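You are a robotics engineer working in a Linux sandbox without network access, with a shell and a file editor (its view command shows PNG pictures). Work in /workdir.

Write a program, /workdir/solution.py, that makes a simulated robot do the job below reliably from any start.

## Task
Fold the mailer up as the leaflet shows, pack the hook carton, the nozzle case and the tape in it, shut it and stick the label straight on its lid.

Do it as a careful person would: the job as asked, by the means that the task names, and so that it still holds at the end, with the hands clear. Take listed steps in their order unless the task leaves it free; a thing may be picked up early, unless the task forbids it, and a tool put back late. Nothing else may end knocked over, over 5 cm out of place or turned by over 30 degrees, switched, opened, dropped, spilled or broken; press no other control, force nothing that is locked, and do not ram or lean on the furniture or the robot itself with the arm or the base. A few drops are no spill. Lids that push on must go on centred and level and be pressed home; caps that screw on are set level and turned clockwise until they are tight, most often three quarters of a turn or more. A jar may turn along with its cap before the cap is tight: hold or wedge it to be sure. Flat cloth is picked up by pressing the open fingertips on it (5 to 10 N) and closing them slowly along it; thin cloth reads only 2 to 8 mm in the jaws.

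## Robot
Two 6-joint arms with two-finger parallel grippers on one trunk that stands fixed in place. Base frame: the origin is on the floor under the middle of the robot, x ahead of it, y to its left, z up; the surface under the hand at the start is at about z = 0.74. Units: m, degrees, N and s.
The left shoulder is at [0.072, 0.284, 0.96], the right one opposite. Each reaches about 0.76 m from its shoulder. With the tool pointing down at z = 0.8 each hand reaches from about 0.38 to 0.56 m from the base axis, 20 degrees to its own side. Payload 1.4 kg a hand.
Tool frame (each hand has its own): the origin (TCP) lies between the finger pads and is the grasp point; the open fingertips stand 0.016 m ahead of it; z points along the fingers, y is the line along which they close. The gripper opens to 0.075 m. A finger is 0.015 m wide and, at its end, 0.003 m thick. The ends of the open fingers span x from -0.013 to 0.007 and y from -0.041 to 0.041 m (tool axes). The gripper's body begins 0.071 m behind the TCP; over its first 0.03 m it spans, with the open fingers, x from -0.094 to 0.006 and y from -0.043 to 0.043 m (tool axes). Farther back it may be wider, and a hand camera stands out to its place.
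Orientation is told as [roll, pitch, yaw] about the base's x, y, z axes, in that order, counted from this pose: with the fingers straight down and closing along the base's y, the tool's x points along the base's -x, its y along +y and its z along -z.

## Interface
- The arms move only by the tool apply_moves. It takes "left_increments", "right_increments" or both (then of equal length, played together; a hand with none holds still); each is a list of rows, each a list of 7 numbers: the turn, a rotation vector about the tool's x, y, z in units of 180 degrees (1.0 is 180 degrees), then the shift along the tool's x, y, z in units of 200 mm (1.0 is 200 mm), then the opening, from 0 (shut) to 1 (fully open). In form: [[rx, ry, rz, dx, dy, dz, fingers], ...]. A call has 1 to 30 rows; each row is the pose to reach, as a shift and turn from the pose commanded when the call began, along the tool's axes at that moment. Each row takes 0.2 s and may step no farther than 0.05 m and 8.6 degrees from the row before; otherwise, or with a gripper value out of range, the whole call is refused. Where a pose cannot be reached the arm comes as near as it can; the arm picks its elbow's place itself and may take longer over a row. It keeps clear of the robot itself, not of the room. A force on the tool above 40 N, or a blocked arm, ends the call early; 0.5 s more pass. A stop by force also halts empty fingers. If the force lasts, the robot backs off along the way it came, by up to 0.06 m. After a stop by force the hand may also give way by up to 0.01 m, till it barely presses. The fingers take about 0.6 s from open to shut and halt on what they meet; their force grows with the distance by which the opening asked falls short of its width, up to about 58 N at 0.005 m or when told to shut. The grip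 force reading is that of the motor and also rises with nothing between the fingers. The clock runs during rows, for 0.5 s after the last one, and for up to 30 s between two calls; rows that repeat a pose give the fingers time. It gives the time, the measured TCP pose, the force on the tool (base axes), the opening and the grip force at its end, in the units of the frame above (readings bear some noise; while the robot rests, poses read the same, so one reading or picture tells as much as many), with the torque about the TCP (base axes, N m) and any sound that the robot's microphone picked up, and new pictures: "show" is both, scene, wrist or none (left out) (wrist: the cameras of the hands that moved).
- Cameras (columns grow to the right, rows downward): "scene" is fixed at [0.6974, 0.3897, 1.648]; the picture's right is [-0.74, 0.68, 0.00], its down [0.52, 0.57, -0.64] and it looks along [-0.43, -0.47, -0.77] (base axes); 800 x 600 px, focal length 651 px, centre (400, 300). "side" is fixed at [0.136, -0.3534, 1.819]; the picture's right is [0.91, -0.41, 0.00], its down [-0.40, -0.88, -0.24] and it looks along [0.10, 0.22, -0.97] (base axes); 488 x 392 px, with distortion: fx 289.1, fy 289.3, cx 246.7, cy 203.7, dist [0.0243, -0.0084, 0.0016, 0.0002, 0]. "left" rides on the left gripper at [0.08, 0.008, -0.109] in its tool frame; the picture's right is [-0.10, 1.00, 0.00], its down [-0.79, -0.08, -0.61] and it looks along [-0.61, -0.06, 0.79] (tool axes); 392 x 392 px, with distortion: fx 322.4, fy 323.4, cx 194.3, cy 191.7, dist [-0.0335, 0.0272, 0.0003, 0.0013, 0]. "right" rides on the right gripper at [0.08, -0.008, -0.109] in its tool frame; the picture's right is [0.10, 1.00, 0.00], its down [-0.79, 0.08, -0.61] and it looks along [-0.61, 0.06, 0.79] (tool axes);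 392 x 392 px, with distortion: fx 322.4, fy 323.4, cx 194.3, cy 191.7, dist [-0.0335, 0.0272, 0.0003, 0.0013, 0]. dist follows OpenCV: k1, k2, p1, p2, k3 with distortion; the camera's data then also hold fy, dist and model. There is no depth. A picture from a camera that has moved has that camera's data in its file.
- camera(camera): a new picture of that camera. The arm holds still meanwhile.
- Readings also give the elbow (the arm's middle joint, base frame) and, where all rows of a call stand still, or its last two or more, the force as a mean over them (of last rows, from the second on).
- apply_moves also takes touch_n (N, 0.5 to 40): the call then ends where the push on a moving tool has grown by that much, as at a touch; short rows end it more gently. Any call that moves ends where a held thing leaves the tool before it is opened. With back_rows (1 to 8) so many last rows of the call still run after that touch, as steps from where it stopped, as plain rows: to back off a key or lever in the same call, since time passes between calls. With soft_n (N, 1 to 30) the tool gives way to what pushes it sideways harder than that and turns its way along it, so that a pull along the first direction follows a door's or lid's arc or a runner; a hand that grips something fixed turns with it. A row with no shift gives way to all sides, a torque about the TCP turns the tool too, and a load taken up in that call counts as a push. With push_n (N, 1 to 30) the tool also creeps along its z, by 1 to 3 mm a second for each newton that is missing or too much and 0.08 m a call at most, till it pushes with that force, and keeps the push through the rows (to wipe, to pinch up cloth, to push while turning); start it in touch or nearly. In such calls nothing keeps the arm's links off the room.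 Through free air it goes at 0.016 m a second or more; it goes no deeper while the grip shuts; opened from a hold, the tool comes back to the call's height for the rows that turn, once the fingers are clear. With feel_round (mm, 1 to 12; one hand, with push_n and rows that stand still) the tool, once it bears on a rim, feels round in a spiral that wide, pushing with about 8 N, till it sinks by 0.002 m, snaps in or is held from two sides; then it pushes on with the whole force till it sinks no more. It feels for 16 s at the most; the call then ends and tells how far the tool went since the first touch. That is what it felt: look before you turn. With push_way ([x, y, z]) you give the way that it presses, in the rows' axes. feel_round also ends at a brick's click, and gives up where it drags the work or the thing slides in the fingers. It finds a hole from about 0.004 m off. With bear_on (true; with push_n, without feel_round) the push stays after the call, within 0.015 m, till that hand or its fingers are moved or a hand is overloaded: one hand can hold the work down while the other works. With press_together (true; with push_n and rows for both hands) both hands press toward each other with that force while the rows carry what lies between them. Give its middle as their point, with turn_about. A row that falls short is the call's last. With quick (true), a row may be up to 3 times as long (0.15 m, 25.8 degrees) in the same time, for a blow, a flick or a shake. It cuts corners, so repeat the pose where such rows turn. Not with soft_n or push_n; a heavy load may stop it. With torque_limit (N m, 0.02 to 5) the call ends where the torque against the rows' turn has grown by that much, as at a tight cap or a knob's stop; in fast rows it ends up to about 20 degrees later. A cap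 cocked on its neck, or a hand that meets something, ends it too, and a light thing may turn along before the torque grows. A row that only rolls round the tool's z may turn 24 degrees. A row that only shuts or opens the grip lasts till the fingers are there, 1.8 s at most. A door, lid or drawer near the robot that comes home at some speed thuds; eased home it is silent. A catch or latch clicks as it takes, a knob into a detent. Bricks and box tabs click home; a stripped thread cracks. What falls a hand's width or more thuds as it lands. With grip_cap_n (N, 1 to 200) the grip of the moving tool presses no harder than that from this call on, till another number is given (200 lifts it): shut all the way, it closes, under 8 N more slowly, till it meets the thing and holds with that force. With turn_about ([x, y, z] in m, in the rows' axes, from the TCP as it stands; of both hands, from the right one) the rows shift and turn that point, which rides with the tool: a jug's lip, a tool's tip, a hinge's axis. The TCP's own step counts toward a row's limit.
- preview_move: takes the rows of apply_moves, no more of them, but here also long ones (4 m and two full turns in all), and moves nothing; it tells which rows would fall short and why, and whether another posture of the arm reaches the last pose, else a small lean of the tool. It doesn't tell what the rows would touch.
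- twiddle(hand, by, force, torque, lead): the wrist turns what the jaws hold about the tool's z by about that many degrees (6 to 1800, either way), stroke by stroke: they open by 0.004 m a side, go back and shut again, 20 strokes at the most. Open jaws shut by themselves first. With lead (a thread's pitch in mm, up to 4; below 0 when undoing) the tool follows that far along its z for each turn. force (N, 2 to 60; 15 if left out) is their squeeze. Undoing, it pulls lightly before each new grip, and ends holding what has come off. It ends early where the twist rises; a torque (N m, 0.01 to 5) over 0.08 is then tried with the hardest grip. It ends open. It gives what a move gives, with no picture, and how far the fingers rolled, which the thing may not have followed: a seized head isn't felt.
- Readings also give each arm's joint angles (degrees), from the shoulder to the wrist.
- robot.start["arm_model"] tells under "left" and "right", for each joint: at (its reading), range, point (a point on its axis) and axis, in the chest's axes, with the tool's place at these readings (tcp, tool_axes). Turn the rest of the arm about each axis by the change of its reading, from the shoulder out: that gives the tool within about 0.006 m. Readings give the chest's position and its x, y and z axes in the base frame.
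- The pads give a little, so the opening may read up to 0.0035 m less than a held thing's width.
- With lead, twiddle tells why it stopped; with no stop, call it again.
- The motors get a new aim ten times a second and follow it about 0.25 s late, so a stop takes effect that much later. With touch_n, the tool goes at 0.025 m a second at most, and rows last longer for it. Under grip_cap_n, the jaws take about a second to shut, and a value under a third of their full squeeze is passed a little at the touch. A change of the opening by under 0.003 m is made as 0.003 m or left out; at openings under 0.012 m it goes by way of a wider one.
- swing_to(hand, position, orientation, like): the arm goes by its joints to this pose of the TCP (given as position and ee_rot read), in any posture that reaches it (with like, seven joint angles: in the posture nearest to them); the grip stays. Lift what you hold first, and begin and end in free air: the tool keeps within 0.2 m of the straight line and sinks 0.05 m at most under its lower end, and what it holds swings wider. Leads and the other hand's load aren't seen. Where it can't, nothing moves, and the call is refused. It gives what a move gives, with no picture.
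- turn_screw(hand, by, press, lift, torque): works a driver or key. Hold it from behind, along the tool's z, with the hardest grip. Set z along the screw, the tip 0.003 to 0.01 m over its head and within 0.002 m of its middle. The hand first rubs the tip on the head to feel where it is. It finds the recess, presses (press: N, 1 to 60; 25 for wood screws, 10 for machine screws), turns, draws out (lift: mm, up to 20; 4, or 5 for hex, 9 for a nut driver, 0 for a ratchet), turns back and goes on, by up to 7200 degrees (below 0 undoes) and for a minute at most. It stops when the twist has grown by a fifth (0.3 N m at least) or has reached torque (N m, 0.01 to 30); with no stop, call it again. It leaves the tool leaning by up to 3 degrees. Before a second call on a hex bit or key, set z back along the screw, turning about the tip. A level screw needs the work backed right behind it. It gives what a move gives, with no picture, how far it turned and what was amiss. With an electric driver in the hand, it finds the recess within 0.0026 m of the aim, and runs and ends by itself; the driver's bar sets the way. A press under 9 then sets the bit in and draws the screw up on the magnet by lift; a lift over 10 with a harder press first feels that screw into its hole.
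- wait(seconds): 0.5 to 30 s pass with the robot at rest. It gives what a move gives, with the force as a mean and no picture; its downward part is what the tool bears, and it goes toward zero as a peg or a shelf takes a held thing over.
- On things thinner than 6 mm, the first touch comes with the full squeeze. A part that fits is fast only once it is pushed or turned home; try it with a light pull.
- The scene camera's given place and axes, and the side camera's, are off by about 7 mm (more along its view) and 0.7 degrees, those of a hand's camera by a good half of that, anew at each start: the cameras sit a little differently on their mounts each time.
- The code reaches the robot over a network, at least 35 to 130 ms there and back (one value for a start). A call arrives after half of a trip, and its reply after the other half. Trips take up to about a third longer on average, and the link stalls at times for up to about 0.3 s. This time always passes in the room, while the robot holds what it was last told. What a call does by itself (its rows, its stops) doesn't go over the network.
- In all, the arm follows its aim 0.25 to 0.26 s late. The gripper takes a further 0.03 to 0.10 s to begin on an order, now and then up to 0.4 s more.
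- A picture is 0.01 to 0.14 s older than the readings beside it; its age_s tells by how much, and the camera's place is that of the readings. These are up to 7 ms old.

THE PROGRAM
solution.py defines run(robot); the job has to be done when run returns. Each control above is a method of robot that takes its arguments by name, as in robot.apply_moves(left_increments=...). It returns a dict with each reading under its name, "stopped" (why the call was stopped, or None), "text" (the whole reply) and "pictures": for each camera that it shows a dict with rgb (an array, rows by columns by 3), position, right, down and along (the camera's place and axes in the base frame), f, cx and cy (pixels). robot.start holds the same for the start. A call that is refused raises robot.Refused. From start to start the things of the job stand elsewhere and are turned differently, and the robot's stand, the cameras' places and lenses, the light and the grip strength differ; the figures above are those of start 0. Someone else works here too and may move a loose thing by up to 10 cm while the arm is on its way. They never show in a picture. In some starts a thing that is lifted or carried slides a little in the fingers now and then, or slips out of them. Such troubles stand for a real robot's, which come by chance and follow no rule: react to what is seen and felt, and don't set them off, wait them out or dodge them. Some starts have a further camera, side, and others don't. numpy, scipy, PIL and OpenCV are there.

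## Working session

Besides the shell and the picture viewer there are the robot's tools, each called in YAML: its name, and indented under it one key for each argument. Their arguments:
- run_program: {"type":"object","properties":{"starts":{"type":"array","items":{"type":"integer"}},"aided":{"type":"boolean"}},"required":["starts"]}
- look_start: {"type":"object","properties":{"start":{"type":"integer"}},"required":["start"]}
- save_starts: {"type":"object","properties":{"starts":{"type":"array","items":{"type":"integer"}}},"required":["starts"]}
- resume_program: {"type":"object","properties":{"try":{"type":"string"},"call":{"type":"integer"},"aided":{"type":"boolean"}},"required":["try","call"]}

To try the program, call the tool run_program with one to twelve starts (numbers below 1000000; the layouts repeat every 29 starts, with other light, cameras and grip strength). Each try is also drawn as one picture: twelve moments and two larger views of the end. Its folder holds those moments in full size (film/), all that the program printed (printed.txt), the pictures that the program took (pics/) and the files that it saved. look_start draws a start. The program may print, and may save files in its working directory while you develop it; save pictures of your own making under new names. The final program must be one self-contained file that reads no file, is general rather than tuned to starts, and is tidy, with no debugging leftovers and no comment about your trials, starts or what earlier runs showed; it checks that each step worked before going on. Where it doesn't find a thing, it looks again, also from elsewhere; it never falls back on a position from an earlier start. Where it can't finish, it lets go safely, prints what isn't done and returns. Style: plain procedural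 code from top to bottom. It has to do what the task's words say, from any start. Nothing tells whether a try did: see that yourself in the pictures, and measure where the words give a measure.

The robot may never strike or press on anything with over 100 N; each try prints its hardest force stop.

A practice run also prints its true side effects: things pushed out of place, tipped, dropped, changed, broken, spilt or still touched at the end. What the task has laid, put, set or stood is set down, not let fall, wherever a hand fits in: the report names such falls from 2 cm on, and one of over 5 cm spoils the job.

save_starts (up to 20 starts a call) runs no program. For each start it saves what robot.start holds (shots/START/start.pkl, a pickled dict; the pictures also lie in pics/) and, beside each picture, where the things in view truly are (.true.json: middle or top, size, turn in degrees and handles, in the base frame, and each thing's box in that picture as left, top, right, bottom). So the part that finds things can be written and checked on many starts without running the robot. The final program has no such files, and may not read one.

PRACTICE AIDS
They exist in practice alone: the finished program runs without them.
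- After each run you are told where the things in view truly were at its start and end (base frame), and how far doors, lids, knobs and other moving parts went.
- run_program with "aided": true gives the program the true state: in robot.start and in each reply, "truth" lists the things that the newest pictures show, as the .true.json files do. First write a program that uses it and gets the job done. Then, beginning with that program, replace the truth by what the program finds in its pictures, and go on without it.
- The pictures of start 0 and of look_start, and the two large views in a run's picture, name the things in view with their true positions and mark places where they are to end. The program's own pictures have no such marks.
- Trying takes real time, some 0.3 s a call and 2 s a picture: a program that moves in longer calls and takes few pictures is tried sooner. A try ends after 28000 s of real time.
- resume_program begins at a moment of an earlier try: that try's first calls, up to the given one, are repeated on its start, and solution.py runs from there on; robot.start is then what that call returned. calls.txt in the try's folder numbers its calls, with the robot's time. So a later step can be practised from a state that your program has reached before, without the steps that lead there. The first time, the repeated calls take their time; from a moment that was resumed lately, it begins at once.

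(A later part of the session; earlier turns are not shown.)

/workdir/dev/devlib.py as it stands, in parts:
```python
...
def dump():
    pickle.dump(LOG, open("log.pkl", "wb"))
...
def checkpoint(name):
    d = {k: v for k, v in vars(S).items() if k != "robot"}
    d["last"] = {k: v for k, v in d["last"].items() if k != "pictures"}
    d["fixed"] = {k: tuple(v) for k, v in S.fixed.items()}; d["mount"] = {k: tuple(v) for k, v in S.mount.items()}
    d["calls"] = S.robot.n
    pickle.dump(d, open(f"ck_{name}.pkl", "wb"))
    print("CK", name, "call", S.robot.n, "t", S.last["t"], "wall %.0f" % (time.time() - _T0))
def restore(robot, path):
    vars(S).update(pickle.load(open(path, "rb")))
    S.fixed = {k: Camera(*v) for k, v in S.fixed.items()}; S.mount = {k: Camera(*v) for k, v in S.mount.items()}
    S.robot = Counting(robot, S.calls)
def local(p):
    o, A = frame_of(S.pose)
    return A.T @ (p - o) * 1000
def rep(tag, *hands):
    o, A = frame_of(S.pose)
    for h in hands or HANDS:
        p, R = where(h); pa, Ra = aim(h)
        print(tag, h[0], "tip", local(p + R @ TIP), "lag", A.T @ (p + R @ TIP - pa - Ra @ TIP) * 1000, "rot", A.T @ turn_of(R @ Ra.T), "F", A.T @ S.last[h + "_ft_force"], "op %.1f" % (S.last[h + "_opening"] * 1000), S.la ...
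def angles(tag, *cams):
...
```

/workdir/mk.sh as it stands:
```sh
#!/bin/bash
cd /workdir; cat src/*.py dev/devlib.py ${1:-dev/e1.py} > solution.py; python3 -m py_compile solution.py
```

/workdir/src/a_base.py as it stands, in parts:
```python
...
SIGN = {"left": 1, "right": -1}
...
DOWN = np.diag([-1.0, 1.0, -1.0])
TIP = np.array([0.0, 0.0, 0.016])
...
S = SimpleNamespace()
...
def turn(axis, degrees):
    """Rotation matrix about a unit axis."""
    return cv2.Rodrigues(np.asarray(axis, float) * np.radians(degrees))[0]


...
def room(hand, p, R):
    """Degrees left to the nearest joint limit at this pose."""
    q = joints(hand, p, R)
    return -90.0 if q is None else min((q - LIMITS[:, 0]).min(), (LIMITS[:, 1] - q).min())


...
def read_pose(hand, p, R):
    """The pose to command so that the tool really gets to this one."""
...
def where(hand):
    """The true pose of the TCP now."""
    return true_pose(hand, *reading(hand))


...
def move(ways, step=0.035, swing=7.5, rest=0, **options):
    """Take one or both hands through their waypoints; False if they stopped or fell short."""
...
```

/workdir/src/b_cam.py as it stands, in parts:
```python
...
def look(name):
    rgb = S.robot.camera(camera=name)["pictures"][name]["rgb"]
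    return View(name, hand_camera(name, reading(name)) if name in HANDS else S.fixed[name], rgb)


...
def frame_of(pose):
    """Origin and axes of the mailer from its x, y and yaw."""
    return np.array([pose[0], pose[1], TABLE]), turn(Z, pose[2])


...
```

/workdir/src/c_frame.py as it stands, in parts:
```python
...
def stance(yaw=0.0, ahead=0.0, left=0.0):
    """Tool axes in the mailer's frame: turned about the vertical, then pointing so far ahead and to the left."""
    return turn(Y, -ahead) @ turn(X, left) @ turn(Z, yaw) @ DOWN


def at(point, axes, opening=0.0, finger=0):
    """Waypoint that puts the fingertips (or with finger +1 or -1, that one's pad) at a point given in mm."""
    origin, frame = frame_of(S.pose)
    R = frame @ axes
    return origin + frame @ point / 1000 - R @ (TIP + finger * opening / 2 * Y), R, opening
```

```bash
cd /workdir; cat > dev/e1.py <<'E'
def side_stance(s, yaw=0, ahead=0, out=0):
    return stance(s * yaw, ahead, -s * out)
def lowest(R, finger, opening):
    c = np.array([[x, finger * (opening / 2 * 1000 + t), 0] for x in (-6, 7) for t in (0, 2.5)])
    return (c @ R.T)[:, 2].min() - (R @ [0, finger * opening * 500, 0])[2]
def run(robot):
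    restore(robot, "/workdir/runs/007_start28/ck_cal.pkl")
    H = side_stance(1, -90, 5, 20)
    move({"left": [at([70, 55, 60], H, 0.06), at([70, 55, 15], H, 0.06)]}, rest=1)
    move({"left": [at([70, 55, -2], H, 0.06)]}, step=0.005, rest=1)
    u = 80; e = 139.5; push = 11
    look("right"); look("scene")
    for yaw, ahead, out, op, finger in [
        (0, 0, 8, 0.04, -1), (0, -10, 8, 0.04, -1), (0, -22, 8, 0.04, -1), (0, -10, 18, 0.04, -1), (0, -22, 18, 0.04, -1), (0, -10, 4, 0.075, -1),
        (0, 0, 8, 0, 1), (0, -15, 8, 0, 1), (0, -15, 22, 0, 1), (90, 0, -2, 0, 1), (90, 0, -12, 0, 1), (-90, 0, 3, 0, 1)]:
      R = side_stance(-1, yaw, ahead, out)
      low = min(lowest(R, finger, op), lowest(R, -finger, op) if op == 0 else 9)
      lead = 0 if op else (2.5 if yaw == 0 else 7) * np.cos(np.radians(out))
      w = lambda v, z: at([u, -v - lead, z - low], R, op, finger)
      def state():
            T = {t["name"]: t for t in S.last["truth"]}
            p, Rn = where("right"); q = local(p + Rn @ (TIP + finger * op / 2 * Y))
            return -q[1] - lead, q[2] + low, T.get("mailer right back ear", {}).get("now", np.nan)
      move({"right": [w(e + 4, 30), w(e + 4, 8)]})
      res = []
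      for z in (-3, -1, 0, 1, 2):
        move({"right": [w(e + 1, -3)]}, step=0.005); s0 = state()
        move({"right": [w(e + 1, z), w(e - push, z)]}, step=0.005); s1 = state()
        move({"right": [w(e - push, 10)]}, step=0.008); s2 = state()
        res.append("z0 %.1f v %.1f z %.1f ear %.0f |" % (s0[1], s1[0], s1[1], s2[2]))
        move({"right": [w(e + 4, 9)]})
        if not s2[2] > 4: break
      print((yaw, ahead, out, op, finger), *res)
E
./mk.sh
```

```text
(no output)
```

resume_program:
  try: "007_start28"
  call: 32
  aided: true

```text
start 28: the program ran to its end; ended at 208 s after 148 calls; force stops 0; side effects: order box is still touched; picture: runs/021_start28/film.png
truly, at the start (base frame, m): mailer middle [0.33, 0.002, 0.741], turned -86.0 degrees; hook carton middle [0.574, -0.285, 0.752], turned -83.0 degrees; mailer inside top [0.334, 0.002, 0.743], turned -86.0 degrees; nozzle case middle [0.494, -0.289, 0.752], turned -93.0 degrees; tape middle [0.414, -0.293, 0.752], turned 93.0 degrees; label middle [0.349, 0.374, 0.815], turned -88.0 degrees; mailer left outer wall middle [0.321, 0.127, 0.741], turned to -0.0 degrees (shut 90.0, open 0.0); mailer left wall top middle [0.319, 0.163, 0.741], turned to 0.0 degrees (shut 90.0, open 0.0); mailer left back ear middle [0.407, 0.121, 0.741], turned to 0.0 degrees (shut 90.0, open 0.0); mailer left front ear middle [0.237, 0.109, 0.741], turned to -0.0 degrees (shut 90.0, open 0.0); mailer left inner wall middle [0.316, 0.198, 0.741], turned to 0.0 degrees (shut 90.0, open 0.0); mailer back wall middle [0.416, 0.007, 0.741], turned to -0.0 degrees (shut 90.0, open 0.0); mailer front wall middle [0.244, -0.004, 0.741], turned to 0.0 degrees (shut 90.0, open 0.0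); mailer left lid wing middle [0.494, 0.119, 0.741], turned to 0.0 degrees (shut 90.0, open 0.0); mailer lid middle [0.501, 0.013, 0.741], turned to -0.0 degrees (shut 90.0, open 0.0); mailer right outer wall middle [0.338, -0.124, 0.741], turned to -0.0 degrees (shut 90.0, open 0.0)
truly, at the end (base frame, m): mailer middle [0.33, 0.001, 0.741], turned -86.0 degrees; hook carton middle [0.574, -0.285, 0.752], turned -83.0 degrees; mailer inside top [0.334, 0.001, 0.743], turned -86.0 degrees; nozzle case middle [0.494, -0.289, 0.752], turned -93.0 degrees; tape middle [0.414, -0.293, 0.752], turned 93.0 degrees; label middle [0.349, 0.374, 0.815], turned -88.0 degrees; mailer right back ear middle [0.423, -0.107, 0.742], turned to -0.0 degrees (shut 90.0, open 0.0); mailer left back ear middle [0.407, 0.12, 0.741], turned to 0.0 degrees (shut 90.0, open 0.0); mailer back wall middle [0.417, 0.006, 0.741], turned to 0.0 degrees (shut 90.0, open 0.0); mailer right wall top middle [0.341, -0.161, 0.742], turned to -0.0 degrees (shut 90.0, open 0.0); mailer right outer wall middle [0.338, -0.125, 0.742], turned to -0.0 degrees (shut 90.0, open 0.0); mailer right inner wall middle [0.343, -0.196, 0.742], turned to 0.0 degrees (shut 90.0, open 0.0); mailer left outer wall middle [0.322, 0.126, 0.741], turned to 0.0 degrees (shut 90.0, open 0.0); mailer right lid wing middle [0.508, -0.094, 0.742], turned to -0.0 degrees (shut 90.0, open 0.0); mailer left lid wing middle [0.494, 0.118, 0.741], turned to 0.0 degrees (shut 90.0, open 0.0); mailer lid middle [0.501, 0.012, 0.742], turned to -0.0 degrees (shut 90.0, open 0.0)
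truly, parts that move: mailer left outer wall turns from 90 (shut) to 0 (open) degrees: -0 at the start, -0 to -0 on the way, 0 at the end; mailer left wall top turns from 90 (shut) to 0 (open) degrees: 0 at the start, 0 to 0 on the way, -0 at the end; mailer left back ear turns from 90 (shut) to 0 (open) degrees: 0 at the start, 0 to 0 on the way, 0 at the end; mailer left front ear turns from 90 (shut) to 0 (open) degrees: -0 at the start, -0 to -0 on the way, 0 at the end; mailer left inner wall turns from 90 (shut) to 0 (open) degrees: 0 at the start, 0 to 0 on the way, 0 at the end; mailer back wall turns from 90 (shut) to 0 (open) degrees: -0 at the start, -0 to -0 on the way, 0 at the end; mailer front wall turns from 90 (shut) to 0 (open) degrees: 0 at the start, 0 to 0 on the way, -0 at the end; mailer left lid wing turns from 90 (shut) to 0 (open) degrees: 0 at the start, 0 to 0 on the way, 0 at the end
(0, 0, 8, 0.04, -1) z0 -1.0 v 136.2 z -0.6 ear 9 | z0 -0.7 v 136.3 z -0.1 ear 9 | z0 -0.4 v 136.1 z 0.5 ear 0 |
(0, -10, 8, 0.04, -1) z0 -0.3 v 136.1 z -0.0 ear 9 | z0 -0.3 v 136.3 z 0.6 ear 7 | z0 -0.2 v 136.2 z 0.7 ear 8 | z0 -0.0 v 136.2 z 1.3 ear 7 | z0 -0.1 v 134.7 z 3.1 ear -0 |
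(0, -22, 8, 0.04, -1) z0 0.2 v 136.3 z 0.6 ear 9 | z0 0.3 v 136.3 z 0.9 ear 9 | z0 0.4 v 136.3 z 1.4 ear 7 | z0 0.6 v 136.5 z 1.7 ear 7 | z0 0.6 v 136.6 z 2.7 ear 6 |
(0, -10, 18, 0.04, -1) z0 -0.8 v 136.4 z -0.4 ear 9 | z0 -0.2 v 136.4 z -0.3 ear -0 |
(0, -22, 18, 0.04, -1) z0 0.3 v 136.6 z 0.6 ear 0 |
(0, -10, 4, 0.075, -1) z0 0.4 v 136.5 z 0.3 ear 8 | z0 0.0 v 136.5 z 0.6 ear 9 | z0 -0.2 v 136.9 z 1.3 ear 7 | z0 0.1 v 136.8 z 2.6 ear 6 | z0 0.2 v 136.9 z 2.3 ear 1 |
(0, 0, 8, 0, 1) z0 -1.2 v 139.4 z -1.0 ear 8 | z0 -1.3 v 136.6 z -0.8 ear 8 | z0 -1.2 v 136.7 z -0.5 ear 0 |
(0, -15, 8, 0, 1) z0 -0.5 v 136.5 z -0.2 ear 0 |
(0, -15, 22, 0, 1) z0 -0.8 v 135.9 z -0.9 ear 0 |
(90, 0, -2, 0, 1) z0 -1.3 v 137.8 z -1.0 ear 1 |
(90, 0, -12, 0, 1) z0 -1.1 v 138.5 z -1.0 ear 10 | z0 -1.1 v 137.7 z -0.5 ear 10 | z0 -1.2 v 137.6 z 0.7 ear 8 | z0 -1.3 v 137.6 z 1.4 ear 8 | z0 -1.1 v 131.6 z 2.8 ear -0 |
(-90, 0, 3, 0, 1) z0 11.4 v 146.1 z 11.0 ear -0 |
```

```bash
cd /workdir; python3 - <<'E'
s=open("dev/e1.py").read()
a=s.index("        (0, 0, 8, 0.04, -1), (0, -10"); b=s.index("      R = side_stance(-1, yaw")
s=s[:a]+"""        (0, 0, 0, 0, 1), (0, 0, -6, 0, 1), (0, -8, -6, 0, 1), (0, 10, -6, 0, 1), (0, 0, -14, 0, 1), (0, 0, 4, 0.075, -1), (0, 6, 4, 0.075, -1),
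        (90, 0, -7, 0, 1), (90, 10, -12, 0, 1), (90, 20, -12, 0, 1), (90, 0, -20, 0, 1)]:
"""+s[b:]
s=s.replace("for z in (-3, -1, 0, 1, 2):","for z in (-2, 0, 1):").replace("[70, 55,","[70, 75,").replace("res = []","res = [str(round(room('right', *w(e, 0)[:2])))]")
open("dev/e1.py","w").write(s)
E
./mk.sh
```

```text
(no output)
```

resume_program:
  try: "007_start28"
  call: 32
  aided: true

```text
start 28: the program ran to its end; ended at 181 s after 123 calls; force stops 0; side effects: order box is still touched; picture: runs/022_start28/film.png
truly, at the start (base frame, m): mailer middle [0.33, 0.002, 0.741], turned -86.0 degrees; hook carton middle [0.574, -0.285, 0.752], turned -83.0 degrees; mailer inside top [0.334, 0.002, 0.743], turned -86.0 degrees; nozzle case middle [0.494, -0.289, 0.752], turned -93.0 degrees; tape middle [0.414, -0.293, 0.752], turned 93.0 degrees; label middle [0.349, 0.374, 0.815], turned -88.0 degrees; mailer left outer wall middle [0.321, 0.127, 0.741], turned to -0.0 degrees (shut 90.0, open 0.0); mailer left wall top middle [0.319, 0.163, 0.741], turned to 0.0 degrees (shut 90.0, open 0.0); mailer left back ear middle [0.407, 0.121, 0.741], turned to 0.0 degrees (shut 90.0, open 0.0); mailer left front ear middle [0.237, 0.109, 0.741], turned to -0.0 degrees (shut 90.0, open 0.0); mailer left inner wall middle [0.316, 0.198, 0.741], turned to 0.0 degrees (shut 90.0, open 0.0); mailer back wall middle [0.416, 0.007, 0.741], turned to -0.0 degrees (shut 90.0, open 0.0); mailer front wall middle [0.244, -0.004, 0.741], turned to 0.0 degrees (shut 90.0, open 0.0); mailer left lid wing middle [0.494, 0.119, 0.741], turned to 0.0 degrees (shut 90.0, open 0.0); mailer lid middle [0.501, 0.013, 0.741], turned to -0.0 degrees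 (shut 90.0, open 0.0); mailer right outer wall middle [0.338, -0.124, 0.741], turned to -0.0 degrees (shut 90.0, open 0.0)
truly, at the end (base frame, m): mailer middle [0.33, 0.001, 0.741], turned -86.0 degrees; hook carton middle [0.574, -0.285, 0.752], turned -83.0 degrees; mailer inside top [0.334, 0.001, 0.743], turned -86.0 degrees; nozzle case middle [0.494, -0.289, 0.752], turned -93.0 degrees; tape middle [0.414, -0.293, 0.752], turned 93.0 degrees; label middle [0.349, 0.374, 0.815], turned -88.0 degrees; mailer right back ear middle [0.422, -0.107, 0.742], turned to -0.0 degrees (shut 90.0, open 0.0); mailer left back ear middle [0.407, 0.12, 0.742], turned to 0.0 degrees (shut 90.0, open 0.0); mailer right outer wall middle [0.338, -0.125, 0.742], turned to -0.0 degrees (shut 90.0, open 0.0); mailer right wall top middle [0.341, -0.161, 0.742], turned to -0.0 degrees (shut 90.0, open 0.0); mailer back wall middle [0.416, 0.006, 0.741], turned to 0.0 degrees (shut 90.0, open 0.0); mailer left outer wall middle [0.322, 0.126, 0.742], turned to 0.0 degrees (shut 90.0, open 0.0); mailer right inner wall middle [0.343, -0.196, 0.742], turned to 0.0 degrees (shut 90.0, open 0.0); mailer right lid wing middle [0.508, -0.094, 0.742], turned to -0.0 degrees (shut 90.0, open 0.0); mailer left lid wing middle [0.494, 0.118, 0.742], turned to 0.0 degrees (shut 90.0, open 0.0); mailer left wall top middle [0.319, 0.162, 0.742], turned to -0.0 degrees (shut 90.0, open 0.0)
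truly, parts that move: mailer left outer wall turns from 90 (shut) to 0 (open) degrees: -0 at the start, -0 to -0 on the way, 0 at the end; mailer left wall top turns from 90 (shut) to 0 (open) degrees: 0 at the start, 0 to 0 on the way, -0 at the end; mailer left back ear turns from 90 (shut) to 0 (open) degrees: 0 at the start, 0 to 0 on the way, 0 at the end; mailer left front ear turns from 90 (shut) to 0 (open) degrees: -0 at the start, -0 to -0 on the way, 0 at the end; mailer left inner wall turns from 90 (shut) to 0 (open) degrees: 0 at the start, 0 to 0 on the way, 0 at the end; mailer back wall turns from 90 (shut) to 0 (open) degrees: -0 at the start, -0 to -0 on the way, 0 at the end; mailer front wall turns from 90 (shut) to 0 (open) degrees: 0 at the start, 0 to 0 on the way, -0 at the end; mailer left lid wing turns from 90 (shut) to 0 (open) degrees: 0 at the start, 0 to 0 on the way, 0 at the end
(0, 0, 0, 0, 1) 44 z0 -0.4 v 136.3 z -0.1 ear 5 | z0 -0.5 v 136.4 z 0.5 ear 8 | z0 -0.6 v 136.2 z 1.8 ear 1 |
(0, 0, -6, 0, 1) 41 z0 -0.7 v 136.8 z 0.3 ear 11 | z0 -0.9 v 136.5 z 1.6 ear 7 | z0 -0.5 v 136.2 z 2.2 ear 8 |
(0, -8, -6, 0, 1) 28 z0 -0.5 v 136.7 z 0.6 ear 10 | z0 0.1 v 136.9 z 1.3 ear 9 | z0 -0.3 v 136.6 z 2.2 ear 8 |
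(0, 10, -6, 0, 1) 56 z0 -0.7 v 137.2 z -0.2 ear 11 | z0 -0.5 v 136.8 z 0.7 ear 9 | z0 -0.7 v 136.6 z 2.7 ear 8 |
(0, 0, -14, 0, 1) 35 z0 -0.4 v 137.3 z 0.3 ear 0 |
(0, 0, 4, 0.075, -1) 44 z0 -0.3 v 136.7 z -0.1 ear 10 | z0 -0.4 v 136.6 z 1.5 ear 8 | z0 -0.5 v 136.7 z 2.7 ear 1 |
(0, 6, 4, 0.075, -1) 54 z0 -0.3 v 137.1 z 0.3 ear 0 |
(90, 0, -7, 0, 1) 10 z0 -1.1 v 137.2 z -0.8 ear 9 | z0 -1.2 v 137.4 z 0.3 ear 9 | z0 -1.1 v 137.0 z 0.8 ear 9 |
(90, 10, -12, 0, 1) 6 z0 -1.3 v 137.8 z -0.8 ear 11 | z0 -1.5 v 137.7 z 0.9 ear 10 | z0 -1.4 v 129.9 z 2.3 ear -0 |
(90, 20, -12, 0, 1) 5 z0 -1.8 v 138.0 z -1.1 ear 1 |
(90, 0, -20, 0, 1) 3 z0 -0.5 v 138.5 z 0.4 ear 13 | z0 -0.3 v 138.1 z 2.2 ear 11 | z0 -0.3 v 131.8 z 2.8 ear -0 |
```

```bash
cd /workdir; cat > dev/e1.py <<'E'
def side_stance(s, yaw=0, ahead=0, out=0):
    return stance(s * yaw, ahead, -s * out)
def rooms(tag, hand, way):
    r = [round(room(hand, *read_pose(hand, *w[:2]))) for w in way]
    if min(r) < 8: print(tag, "room", r)
    return way
def run(robot):
    restore(robot, "/workdir/runs/007_start28/ck_cal.pkl")
    H = side_stance(1, -90, 12, 15)
    move({"left": rooms("hold", "left", [at([-35, 45, 60], H, 0), at([-35, 45, 15], H, 0)])}, rest=1)
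    move({"left": [at([-35, 45, -1], H, 0)]}, step=0.005, rest=1); rep("hold", "left")
    u = 82; e = 139.5 + 2.5
    w = lambda v, z, out=-5: at([u, -v, z], side_stance(-1, 0, 0, out), 0)
    move({"right": rooms("ear", "right", [w(e + 3, 60), w(e + 3, 12)])})
    move({"right": [w(e + 3, -2), w(e + 3, -2), w(e - 9, -1.5), w(e - 9, -1.5), w(e - 9, 8), w(e - 11, 16, 0), w(e - 15, 26, 4), w(e - 20, 33, 8)]}, step=0.004); rep("lift", "right"); angles("lift", "right", "scene")
    R = side_stance(-1, 0, 0, 55)
    def arc(a, r, v, off=3.5):
        c, s = np.cos(np.radians(a)), np.sin(np.radians(a))
        return at([54 + r * c + off * s, -v, max(2, 1.5 + r * s - off * c)], R, 0)
    move({"right": rooms("scoop", "right", [w(150, 35), at([88, -155, 25], R, 0), at([88, -148, 3], R, 0)])})
    move({"right": [arc(0, 34, 128), arc(5, 34, 115), arc(5, 34, 98)]}, step=0.008); rep("under", "right"); angles("under", "right", "scene")
    checkpoint("a")
    for way in ([(15, 34, 96), (25, 34, 92)], [(30, 35, 84), (40, 35, 84)], [(50, 35, 84), (60, 35, 84)], [(70, 38, 84), (80, 42, 82), (90, 46, 78)], [(100, 50, 75), (110, 52, 75), (120, 52, 75)], [(130, 52, 75), (140, 52, 75)], [(150, 52, 75), (160, 52, 75)]):
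        move({"right": rooms("swing", "right", [arc(*x) for x in way])}, step=0.012); rep("a%d" % way[-1][0], "right"); angles("a%d" % way[-1][0], "scene")
    move({"right": [arc(a, 52, 75) for a in range(160, 89, -10)] + [at([90, -170, 40], R, 0)]}, step=0.015); angles("off", "scene", "side")
    checkpoint("b")
    dump()
E
./mk.sh
```

```text
(no output)
```

resume_program:
  try: "007_start28"
  call: 32
  aided: true

```text
start 28: the program ran to its end; ended at 70 s after 27 calls; force stops 0; side effects: order box is still touched; picture: runs/023_start28/film.png
truly, at the start (base frame, m): mailer middle [0.33, 0.002, 0.741], turned -86.0 degrees; hook carton middle [0.574, -0.285, 0.752], turned -83.0 degrees; mailer inside top [0.334, 0.002, 0.743], turned -86.0 degrees; nozzle case middle [0.494, -0.289, 0.752], turned -93.0 degrees; tape middle [0.414, -0.293, 0.752], turned 93.0 degrees; label middle [0.349, 0.374, 0.815], turned -88.0 degrees; mailer left outer wall middle [0.321, 0.127, 0.741], turned to -0.0 degrees (shut 90.0, open 0.0); mailer left wall top middle [0.319, 0.163, 0.741], turned to 0.0 degrees (shut 90.0, open 0.0); mailer left back ear middle [0.407, 0.121, 0.741], turned to 0.0 degrees (shut 90.0, open 0.0); mailer left front ear middle [0.237, 0.109, 0.741], turned to -0.0 degrees (shut 90.0, open 0.0); mailer left inner wall middle [0.316, 0.198, 0.741], turned to 0.0 degrees (shut 90.0, open 0.0); mailer back wall middle [0.416, 0.007, 0.741], turned to -0.0 degrees (shut 90.0, open 0.0); mailer front wall middle [0.244, -0.004, 0.741], turned to 0.0 degrees (shut 90.0, open 0.0); mailer left lid wing middle [0.494, 0.119, 0.741], turned to 0.0 degrees (shut 90.0, open 0.0); mailer lid middle [0.501, 0.013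, 0.741], turned to -0.0 degrees (shut 90.0, open 0.0); mailer right outer wall middle [0.338, -0.124, 0.741], turned to -0.0 degrees (shut 90.0, open 0.0)
truly, at the end (base frame, m): mailer middle [0.334, 0.019, 0.741], turned -79.0 degrees; hook carton middle [0.574, -0.285, 0.752], turned -83.0 degrees; mailer inside top [0.338, 0.019, 0.743], turned -79.0 degrees; nozzle case middle [0.494, -0.289, 0.752], turned -93.0 degrees; tape middle [0.414, -0.293, 0.752], turned 93.0 degrees; label middle [0.349, 0.374, 0.815], turned -88.0 degrees; mailer front wall middle [0.249, 0.002, 0.742], turned to 0.0 degrees (shut 90.0, open 0.0); mailer right inner wall middle [0.372, -0.175, 0.742], turned to -0.0 degrees (shut 90.0, open 0.0); mailer left front ear middle [0.228, 0.114, 0.742], turned to 0.0 degrees (shut 90.0, open 0.0); mailer right wall top middle [0.365, -0.14, 0.742], turned to -0.0 degrees (shut 90.0, open 0.0); mailer left outer wall middle [0.309, 0.142, 0.742], turned to 0.0 degrees (shut 90.0, open 0.0); mailer right back ear middle [0.439, -0.076, 0.742], turned to -0.0 degrees (shut 90.0, open 0.0); mailer right outer wall middle [0.358, -0.105, 0.742], turned to 0.0 degrees (shut 90.0, open 0.0); mailer left wall top middle [0.302, 0.177, 0.742], turned to -0.0 degrees (shut 90.0, open 0.0); mailer back wall middle [0.419, 0.035, 0.742], turned to 0.0 degrees (shut 90.0, open 0.0); order tray middle [0.494, -0.289, 0.746], turned -87.0 degrees
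truly, parts that move: mailer left outer wall turns from 90 (shut) to 0 (open) degrees: -0 at the start, -0 to -0 on the way, 0 at the end; mailer left wall top turns from 90 (shut) to 0 (open) degrees: 0 at the start, 0 to 0 on the way, -0 at the end; mailer left back ear turns from 90 (shut) to 0 (open) degrees: 0 at the start, 0 to 0 on the way, 0 at the end; mailer left front ear turns from 90 (shut) to 0 (open) degrees: -0 at the start, -0 to -0 on the way, 0 at the end; mailer left inner wall turns from 90 (shut) to 0 (open) degrees: 0 at the start, 0 to 0 on the way, 0 at the end; mailer back wall turns from 90 (shut) to 0 (open) degrees: -0 at the start, -0 to -0 on the way, 0 at the end; mailer front wall turns from 90 (shut) to 0 (open) degrees: 0 at the start, 0 to 0 on the way, 0 at the end; mailer left lid wing turns from 90 (shut) to 0 (open) degrees: 0 at the start, 0 to 0 on the way, 0 at the end
hold l tip [-35.7  45.9   5. ] lag [-0.7  0.9  6. ] rot [0.4 0.1 0.1] F [-4.7  3.  19.2] op 0.0 
lift r tip [  80.8 -122.2   32.4] lag [-1.2 -0.2 -0.6] rot [-0.1 -0.   0.1] F [ 3.9  0.9 -1.5] op 0.0 
lift TRUE (array([330.,   2., 741.]), 4.0, 0) 
under r tip [ 103.9 -108.3    1.7] lag [ 15.7 -10.3  -0.3] rot [-1.5 -3.6 -0.8] F [  3.2 -13.4   6.6] op 0.0 
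under TRUE (array([333.,  17., 741.]), 10.0, 0) 
CK a call 42 t 57.7 wall 32
a25 r tip [ 93.6 -94.2   9. ] lag [ 7.3 -2.2 -3.7] rot [-1.2 -2.5 -0.1] F [0.7 0.  0.6] op 0.0 
a25 TRUE (array([334.,  19., 741.]), 11.0, 0) 
a40 r tip [ 83.3 -86.   19.5] lag [ 0.3 -2.  -1.8] rot [-0.5 -0.1 -0.1] F [ 2.8 -0.4 -2.8] op 0.0 
a40 TRUE (array([334.,  19., 741.]), 11.0, 0) 
a60 r tip [ 74.9 -86.1  28. ] lag [ 0.3 -2.1 -2.1] rot [-0.5  0.  -0.1] F [ 3.5 -0.2 -1.7] op 0.0 
a60 TRUE (array([334.,  19., 741.]), 11.0, 0) 
a90 r tip [ 57.6 -79.5  45.8] lag [ 0.1 -1.5 -1.7] rot [-0.3  0.1 -0. ] F [ 1.8 -0.4  0. ] op 0.0 
a90 TRUE (array([334.,  19., 741.]), 11.0, 0) 
a120 r tip [ 31.2 -75.   47.5] lag [ 0.2  0.  -0.8] rot [-0.1  0.2  0.2] F [ 3.8 -0.9 -2.6] op 0.0 
a120 TRUE (array([334.,  19., 741.]), 11.0, 0) 
a140 r tip [ 15.4 -75.7  37.6] lag [-1.  -0.7 -0. ] rot [-0.1  0.2  0.2] F [ 1.5 -0.  -1.5] op 0.0 
a140 TRUE (array([334.,  19., 741.]), 11.0, 0) 
a160 r tip [  6.1 -75.6  24. ] lag [-0.3 -0.6  1.4] rot [-0.   0.1  0.2] F [-0.  -0.4  1.4] op 0.0 
a160 TRUE (array([334.,  19., 741.]), 11.0, 0) 
off TRUE (array([334.,  19., 741.]), 11.0, 0) 
CK b call 59 t 69.5 wall 55
```

```bash
cd /workdir; cp dev/e1.py dev/e_back.py; cat > dev/e1.py <<'E'
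def side_stance(s, yaw=0, ahead=0, out=0):
    return stance(s * yaw, ahead, -s * out)
def run(robot):
    restore(robot, "/workdir/runs/007_start28/ck_cal.pkl")
    H = side_stance(1, -90, 12, 15)
    move({"left": [at([-35, 45, 60], H, 0), at([-35, 45, 15], H, 0)]}, rest=1)
    move({"left": [at([-35, 45, -1], H, 0)]}, step=0.005, rest=1)
    u = 82; e = 139.5 + 2.5
    w = lambda v, z, out=-5: at([u, -v, z], side_stance(-1, 0, 0, out), 0)
    def state():
        T = {t["name"]: t for t in S.last["truth"]}
        p, Rn = where("right"); q = local(p + Rn @ TIP)
        return "v %.1f z %.1f op %.1f f %s ear %.0f |" % (-q[1] - 2.5, q[2], S.last["right_opening"] * 1000, S.last["right_ft_force"][1:], T.get("mailer right back ear", {}).get("now", np.nan))
    move({"right": [w(e + 3, 60), w(e + 3, 12)]}); look("right")
    for name, calls in [
        ("sep", [[w(e + 3, -2)], [w(e - 9, -1.5)], [w(e - 9, 10)]]),
        ("cont", [[w(e + 3, -2), w(e + 3, -2), w(e - 9, -1.5), w(e - 9, -1.5), w(e - 9, 10)]]),
        ("cont then", [[w(e + 3, -2), w(e + 3, -2), w(e - 9, -1.5)], [w(e - 9, 10)]]),
        ("then cont", [[w(e + 3, -2)], [w(e - 9, -1.5), w(e - 9, -1.5), w(e - 9, 10)]]),
        ("sep12", [[w(e + 3, -2)], [w(e - 12, -1.5)], [w(e - 12, 10)]]),
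        ("sep deep", [[w(e + 3, -4)], [w(e - 12, -2.5)], [w(e - 12, 10)]]),
        ("sep 8", [[w(e + 3, -3, -8)], [w(e - 12, -1.5, -8)], [w(e - 12, 10, -8)]]),
        ("sep 3", [[w(e + 3, -3, -3)], [w(e - 12, -1.5, -3)], [w(e - 12, 10, -3)]])]:
        res = []
        for way in calls:
            move({"right": way}, step=0.004); res.append(state())
        print(name, *res)
        move({"right": [w(e + 3, 12)]})
E
./mk.sh
```

```text
(no output)
```

resume_program:
  try: "007_start28"
  call: 32
  aided: true

```text
start 28: the program ran to its end; ended at 84 s after 32 calls; force stops 0; side effects: order box is still touched; picture: runs/024_start28/film.png
truly, at the start (base frame, m): mailer middle [0.33, 0.002, 0.741], turned -86.0 degrees; hook carton middle [0.574, -0.285, 0.752], turned -83.0 degrees; mailer inside top [0.334, 0.002, 0.743], turned -86.0 degrees; nozzle case middle [0.494, -0.289, 0.752], turned -93.0 degrees; tape middle [0.414, -0.293, 0.752], turned 93.0 degrees; label middle [0.349, 0.374, 0.815], turned -88.0 degrees; mailer left outer wall middle [0.321, 0.127, 0.741], turned to -0.0 degrees (shut 90.0, open 0.0); mailer left wall top middle [0.319, 0.163, 0.741], turned to 0.0 degrees (shut 90.0, open 0.0); mailer left back ear middle [0.407, 0.121, 0.741], turned to 0.0 degrees (shut 90.0, open 0.0); mailer left front ear middle [0.237, 0.109, 0.741], turned to -0.0 degrees (shut 90.0, open 0.0); mailer left inner wall middle [0.316, 0.198, 0.741], turned to 0.0 degrees (shut 90.0, open 0.0); mailer back wall middle [0.416, 0.007, 0.741], turned to -0.0 degrees (shut 90.0, open 0.0); mailer front wall middle [0.244, -0.004, 0.741], turned to 0.0 degrees (shut 90.0, open 0.0); mailer left lid wing middle [0.494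, 0.119, 0.741], turned to 0.0 degrees (shut 90.0, open 0.0); mailer lid middle [0.501, 0.013, 0.741], turned to -0.0 degrees (shut 90.0, open 0.0); mailer right outer wall middle [0.338, -0.124, 0.741], turned to -0.0 degrees (shut 90.0, open 0.0)
truly, at the end (base frame, m): mailer middle [0.33, 0.002, 0.741], turned -86.0 degrees; hook carton middle [0.574, -0.285, 0.752], turned -83.0 degrees; mailer inside top [0.334, 0.002, 0.743], turned -86.0 degrees; nozzle case middle [0.494, -0.289, 0.752], turned -93.0 degrees; tape middle [0.414, -0.293, 0.752], turned 93.0 degrees; label middle [0.349, 0.374, 0.815], turned -88.0 degrees; mailer right back ear middle [0.423, -0.106, 0.742], turned to 0.2 degrees (shut 90.0, open 0.0); mailer front wall middle [0.244, -0.004, 0.742], turned to 0.0 degrees (shut 90.0, open 0.0); mailer left front ear middle [0.238, 0.109, 0.742], turned to 0.0 degrees (shut 90.0, open 0.0); mailer right outer wall middle [0.339, -0.124, 0.742], turned to 0.0 degrees (shut 90.0, open 0.0); mailer right wall top middle [0.341, -0.16, 0.742], turned to -0.0 degrees (shut 90.0, open 0.0); mailer left outer wall middle [0.322, 0.127, 0.742], turned to 0.0 degrees (shut 90.0, open 0.0); mailer right inner wall middle [0.344, -0.195, 0.742], turned to -0.0 degrees (shut 90.0, open 0.0); mailer right lid wing middle [0.509, -0.093, 0.742], turned to -0.0 degrees (shut 90.0, open 0.0); mailer left wall top middle [0.319, 0.163, 0.742], turned to -0.0 degrees (shut 90.0, open 0.0); mailer back wall middle [0.417, 0.007, 0.742], turned to -0.0 degrees (shut 90.0, open 0.0)
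truly, parts that move: mailer left outer wall turns from 90 (shut) to 0 (open) degrees: -0 at the start, -0 to -0 on the way, 0 at the end; mailer left wall top turns from 90 (shut) to 0 (open) degrees: 0 at the start, 0 to 0 on the way, -0 at the end; mailer left back ear turns from 90 (shut) to 0 (open) degrees: 0 at the start, 0 to 0 on the way, 0 at the end; mailer left front ear turns from 90 (shut) to 0 (open) degrees: -0 at the start, -0 to -0 on the way, 0 at the end; mailer left inner wall turns from 90 (shut) to 0 (open) degrees: 0 at the start, 0 to 0 on the way, 0 at the end; mailer back wall turns from 90 (shut) to 0 (open) degrees: -0 at the start, -0 to -0 on the way, -0 at the end; mailer front wall turns from 90 (shut) to 0 (open) degrees: 0 at the start, 0 to 0 on the way, 0 at the end; mailer left lid wing turns from 90 (shut) to 0 (open) degrees: 0 at the start, 0 to 0 on the way, 0 at the end
sep v 142.4 z -0.3 op 0.0 f [-1.0, 2.9] ear -0 | v 136.6 z 0.2 op 0.0 f [-3.4, -0.1] ear 0 | v 133.4 z 9.3 op 0.0 f [0.9, -1.1] ear 0 |
cont v 132.7 z 9.6 op 0.0 f [3.4, -1.2] ear 0 |
cont then v 136.6 z 0.5 op 0.0 f [-0.4, 0.9] ear 0 | v 136.3 z 9.1 op 0.0 f [-1.9, -2.2] ear 10 |
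then cont v 143.5 z -0.0 op 0.0 f [0.0, 2.5] ear -0 | v 136.4 z 8.7 op 0.0 f [-0.5, -2.3] ear 9 |
sep12 v 143.2 z -0.4 op 0.0 f [-1.8, 3.5] ear -0 | v 136.4 z 0.6 op 0.0 f [-5.5, 1.2] ear 0 | v 135.7 z 9.5 op 0.0 f [-2.3, -1.9] ear 10 |
sep deep v 143.3 z -0.6 op 0.0 f [-0.8, 5.7] ear 0 | v 136.9 z -0.1 op 0.0 f [-4.5, 1.6] ear -0 | v 135.9 z 9.4 op 0.0 f [-1.9, -1.6] ear 9 |
sep 8 v 142.7 z -0.2 op 0.0 f [-2.0, 3.5] ear 0 | v 136.5 z 0.9 op 0.0 f [-6.4, 0.6] ear 1 | v 136.1 z 9.7 op 0.0 f [-1.7, -1.7] ear 10 |
sep 3 v 142.8 z -0.3 op 0.0 f [2.9, 2.6] ear -0 | v 136.4 z 0.2 op 0.0 f [-5.1, 1.1] ear 0 | v 135.8 z 9.5 op 0.0 f [-3.9, 0.1] ear 10 |
```

```bash
cd /workdir; cat > src/c_frame.py <<'E'
# ---------------------------------------------------------------- poses in the mailer's frame

def stance(yaw=0.0, ahead=0.0, out=0.0):
    """Axes of the left tool in the mailer's frame.

    From pointing down with the camera toward the robot, it is turned about the vertical (90 puts the camera
    inward), leans outward and then points so far ahead.
    """
    return turn(Y, -ahead) @ turn(X, -out) @ turn(Z, yaw) @ DOWN


def at(hand, point, axes, opening=0.0, finger=0):
    """Waypoint that puts the fingertips (or with finger 1 or -1, that one's pad) at a point.

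    Point and opening are in mm. All is told as for the left hand and mirrored for the right.
    """
    origin, frame = frame_of(S.pose)
    mirror = np.diag([1, SIGN[hand], 1])
    p = (np.array(point) - finger * opening / 2 * axes[:, 1]) / 1000 - axes @ TIP
    return origin + frame @ mirror @ p, frame @ mirror @ axes @ mirror, opening / 1000


def trace(hand, way, **options):
    """Take the fingertips along waypoints, each given as for at()."""
    return move({hand: [at(hand, *stop) for stop in way]}, **options)


def polar(angle, along, above=0.0):
    """Level distance from a crease and height of a point on a panel that is folded up by this angle."""
    c, s = np.cos(np.radians(angle)), np.sin(np.radians(angle))
    return along * c - above * s, 1.5 + along * s + above * c


E
cat >> dev/devlib.py <<'E'
def tell(tag, *hands):
    T = {t["name"]: t for t in S.last.get("truth") or []}
    m = T.get("mailer")
    short = lambda n: "".join(w[0] for w in n.split()[1:]).upper()
    print(tag, "t%.0f" % S.last["t"], m and ((local(np.array(m["centre"]))[:2]), "%.0f" % (m["yaw"] + 90 - S.pose[2]), m["tilt"]), " ".join("%s=%.0f" % (short(n), t["now"]) for n, t in sorted(T.items()) if "now" in t and abs(t["now"]) > 1))
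    for h in hands: rep("   ", h)
    return T
_move0 = move
def move(ways, **kw):
    for h, way in ways.items():
        r = [round(room(h, *read_pose(h, *w[:2]))) for w in way]
        if min(r) < 3: print("ROOM", h, r)
    ok = _move0(ways, **kw)
    if not ok: print("SHORT", S.last["stopped"], [l for l in S.last["text"].split("\n") if "reach" in l])
    for l in S.last["text"].split("\n"):
        if any(k in l for k in ("sound", "click", "heard", "thud")): print("SOUND", l)
    return ok
E
cat > dev/e1.py <<'E'
def hold(hand, u, v, axes, opening=0):
    trace(hand, [((u, v, 70), axes, opening), ((u, v, 14), axes, opening)])
    trace(hand, [((u, v, -1), axes, opening)], step=0.006)
def run(robot):
    restore(robot, "/workdir/runs/007_start28/ck_cal.pkl")
    look("scene")
    hold("left", 75, 55, stance(-90, 5, 20), 0)
    R = stance(0, -8, 4); e = 139.5
    w = lambda v, z: ((82, v, z), R, 75, 1)
    trace("right", [w(e + 3, 60), w(e + 3, 12)])
    trace("right", [w(e + 3, -2)], step=0.005)
    trace("right", [w(e - 11, -0.5)], step=0.005)
    trace("right", [w(90 + polar(a, 49.5)[0] - 9, polar(a, 49.5)[1] + 1) for a in (10, 20, 30, 40, 50)], step=0.006); tell("lift", "right")
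    R = stance(0, 0, 55)
    trace("right", [w(155, 38)]); tell("off")
    trace("left", [((75, 55, 25), stance(-90, 5, 20))])
    hold("left", -35, 45, stance(-90, 12, 15))
    def arc(a, r, v):
        d, z = polar(a, r, -3.5)
        return (54 + d, v, max(2, z)), R
    trace("right", [((88, 155, 25), R), ((88, 148, 3), R)])
    trace("right", [arc(0, 34, 128), arc(5, 34, 115), arc(5, 34, 98)], step=0.008); tell("under", "right"); look("right"); look("scene")
    checkpoint("a")
    for way in ([(15, 34, 96), (25, 34, 92)], [(30, 35, 84), (40, 35, 84)], [(50, 35, 84), (60, 35, 84)], [(70, 38, 84), (80, 42, 82), (90, 46, 78)], [(100, 50, 75), (110, 52, 75), (120, 52, 75)], [(130, 52, 75), (140, 52, 75)], [(150, 52, 75), (160, 52, 75)]):
        trace("right", [arc(*x) for x in way], step=0.012); look("scene"); tell("a%d" % way[-1][0], "right")
    trace("right", [arc(a, 52, 75) for a in range(160, 89, -10)] + [((90, 170, 40), R)], step=0.015); look("scene"); tell("off")
    checkpoint("b")
    dump()
E
./mk.sh
```

```text
(no output)
```

resume_program:
  try: "007_start28"
  call: 32
  aided: true

```text
start 28: the program ran to its end; ended at 74 s after 31 calls; force stops 0; side effects: order box is still touched; picture: runs/025_start28/film.png
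truly, at the start (base frame, m): mailer middle [0.33, 0.002, 0.741], turned -86.0 degrees; hook carton middle [0.574, -0.285, 0.752], turned -83.0 degrees; mailer inside top [0.334, 0.002, 0.743], turned -86.0 degrees; nozzle case middle [0.494, -0.289, 0.752], turned -93.0 degrees; tape middle [0.414, -0.293, 0.752], turned 93.0 degrees; label middle [0.349, 0.374, 0.815], turned -88.0 degrees; mailer left outer wall middle [0.321, 0.127, 0.741], turned to -0.0 degrees (shut 90.0, open 0.0); mailer left wall top middle [0.319, 0.163, 0.741], turned to 0.0 degrees (shut 90.0, open 0.0); mailer left back ear middle [0.407, 0.121, 0.741], turned to 0.0 degrees (shut 90.0, open 0.0); mailer left front ear middle [0.237, 0.109, 0.741], turned to -0.0 degrees (shut 90.0, open 0.0); mailer left inner wall middle [0.316, 0.198, 0.741], turned to 0.0 degrees (shut 90.0, open 0.0); mailer back wall middle [0.416, 0.007, 0.741], turned to -0.0 degrees (shut 90.0, open 0.0); mailer front wall middle [0.244, -0.004, 0.741], turned to 0.0 degrees (shut 90.0, open 0.0); mailer left lid wing middle [0.494, 0.119, 0.741], turned to 0.0 degrees (shut 90.0, open 0.0); mailer lid middle [0.501, 0.013, 0.741], turned to -0.0 degrees (shut 90.0, open 0.0); mailer right outer wall middle [0.338, -0.124, 0.741], turned to -0.0 degrees (shut 90.0, open 0.0)
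truly, at the end (base frame, m): mailer middle [0.336, 0.018, 0.741], turned -78.0 degrees; hook carton middle [0.574, -0.285, 0.752], turned -83.0 degrees; mailer inside top [0.34, 0.018, 0.743], turned -78.0 degrees; nozzle case middle [0.494, -0.289, 0.752], turned -93.0 degrees; tape middle [0.414, -0.293, 0.752], turned 93.0 degrees; label middle [0.349, 0.374, 0.815], turned -88.0 degrees; mailer front wall middle [0.252, 0.0, 0.742], turned to 0.0 degrees (shut 90.0, open 0.0); mailer right inner wall middle [0.377, -0.175, 0.742], turned to -0.0 degrees (shut 90.0, open 0.0); mailer left front ear middle [0.229, 0.111, 0.742], turned to 0.0 degrees (shut 90.0, open 0.0); mailer right wall top middle [0.369, -0.141, 0.742], turned to 0.0 degrees (shut 90.0, open 0.0); mailer left outer wall middle [0.31, 0.141, 0.742], turned to 0.0 degrees (shut 90.0, open 0.0); mailer right back ear middle [0.443, -0.076, 0.742], turned to 0.0 degrees (shut 90.0, open 0.0); mailer right outer wall middle [0.362, -0.106, 0.742], turned to 0.0 degrees (shut 90.0, open 0.0); mailer left wall top middle [0.303, 0.176, 0.742], turned to -0.0 degrees (shut 90.0, open 0.0); mailer back wall middle [0.421, 0.035, 0.742], turned to 0.0 degrees (shut 90.0, open 0.0); order tray middle [0.494, -0.289, 0.746], turned -87.0 degrees
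truly, parts that move: mailer left outer wall turns from 90 (shut) to 0 (open) degrees: -0 at the start, -0 to -0 on the way, 0 at the end; mailer left wall top turns from 90 (shut) to 0 (open) degrees: 0 at the start, 0 to 0 on the way, -0 at the end; mailer left back ear turns from 90 (shut) to 0 (open) degrees: 0 at the start, 0 to 0 on the way, 0 at the end; mailer left front ear turns from 90 (shut) to 0 (open) degrees: -0 at the start, -0 to -0 on the way, 0 at the end; mailer left inner wall turns from 90 (shut) to 0 (open) degrees: 0 at the start, 0 to 0 on the way, -0 at the end; mailer back wall turns from 90 (shut) to 0 (open) degrees: -0 at the start, -0 to -0 on the way, 0 at the end; mailer front wall turns from 90 (shut) to 0 (open) degrees: 0 at the start, 0 to 0 on the way, 0 at the end; mailer left lid wing turns from 90 (shut) to 0 (open) degrees: 0 at the start, 0 to 0 on the way, 0 at the end
lift t52 (array([ 7.6, -1.5]), '-0', 0) 
    r tip [ 83.7 -76.4  43.9] lag [ 1.3 -1.   0.9] rot [-0.2 -0.3  0.2] F [ 1.6 -0.1  0.2] op 75.0 
off t54 (array([ 7.6, -1.5]), '-0', 0) 
under t62 (array([13.6, 11.1]), '7', 0) 
    r tip [ 106.  -109.1    2.2] lag [ 17.8 -11.1   0.2] rot [-1.4 -4.3 -1.1] F [  7.3 -16.1   8.6] op 0.0 
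CK a call 47 t 61.7 wall 37
a25 t63 (array([13.8, 13. ]), '7', 0) 
    r tip [ 107.4 -106.1    3.6] lag [ 21.2 -14.1  -9.1] rot [-3.8 -6.  -0.9] F [  7.5 -12.5   1.5] op 0.0 
a40 t64 (array([14.8, 14. ]), '8', 0) 
    r tip [ 85.3 -84.8  18.5] lag [ 2.3 -0.8 -2.8] rot [-0.9 -0.7 -0. ] F [ 4.2 -0.  -3.7] op 0.0 
a60 t65 (array([14.8, 14. ]), '8', 0) 
    r tip [ 74.4 -84.9  28. ] lag [-0.1 -0.9 -2.1] rot [-0.4 -0.1 -0. ] F [ 1.8 -1.2 -2. ] op 0.0 
a90 t66 (array([14.8, 14. ]), '8', 0) 
    r tip [ 57.3 -78.6  46.3] lag [-0.2 -0.6 -1.2] rot [-0.2  0.1  0.1] F [ 2.8 -0.1 -2.4] op 0.0 
a120 t68 (array([14.8, 14. ]), '8', 0) 
    r tip [ 31.4 -73.9  47.9] lag [ 0.4  1.1 -0.3] rot [-0.1  0.2  0.3] F [ 2.3 -0.8 -1.5] op 0.0 
a140 t69 (array([14.8, 14. ]), '8', 0) 
    r tip [ 16.9 -75.1  38.4] lag [ 0.5 -0.1  0.8] rot [0.  0.1 0.3] F [1.7 0.1 0.5] op 0.0 
a160 t70 (array([14.8, 14. ]), '8', 0) 
    r tip [  6.2 -74.3  24.3] lag [-0.1  0.7  1.8] rot [0.1 0.  0.3] F [-0.5 -0.5  1.4] op 0.0 
off t74 (array([14.8, 14. ]), '8', 0) 
CK b call 63 t 73.6 wall 62
```

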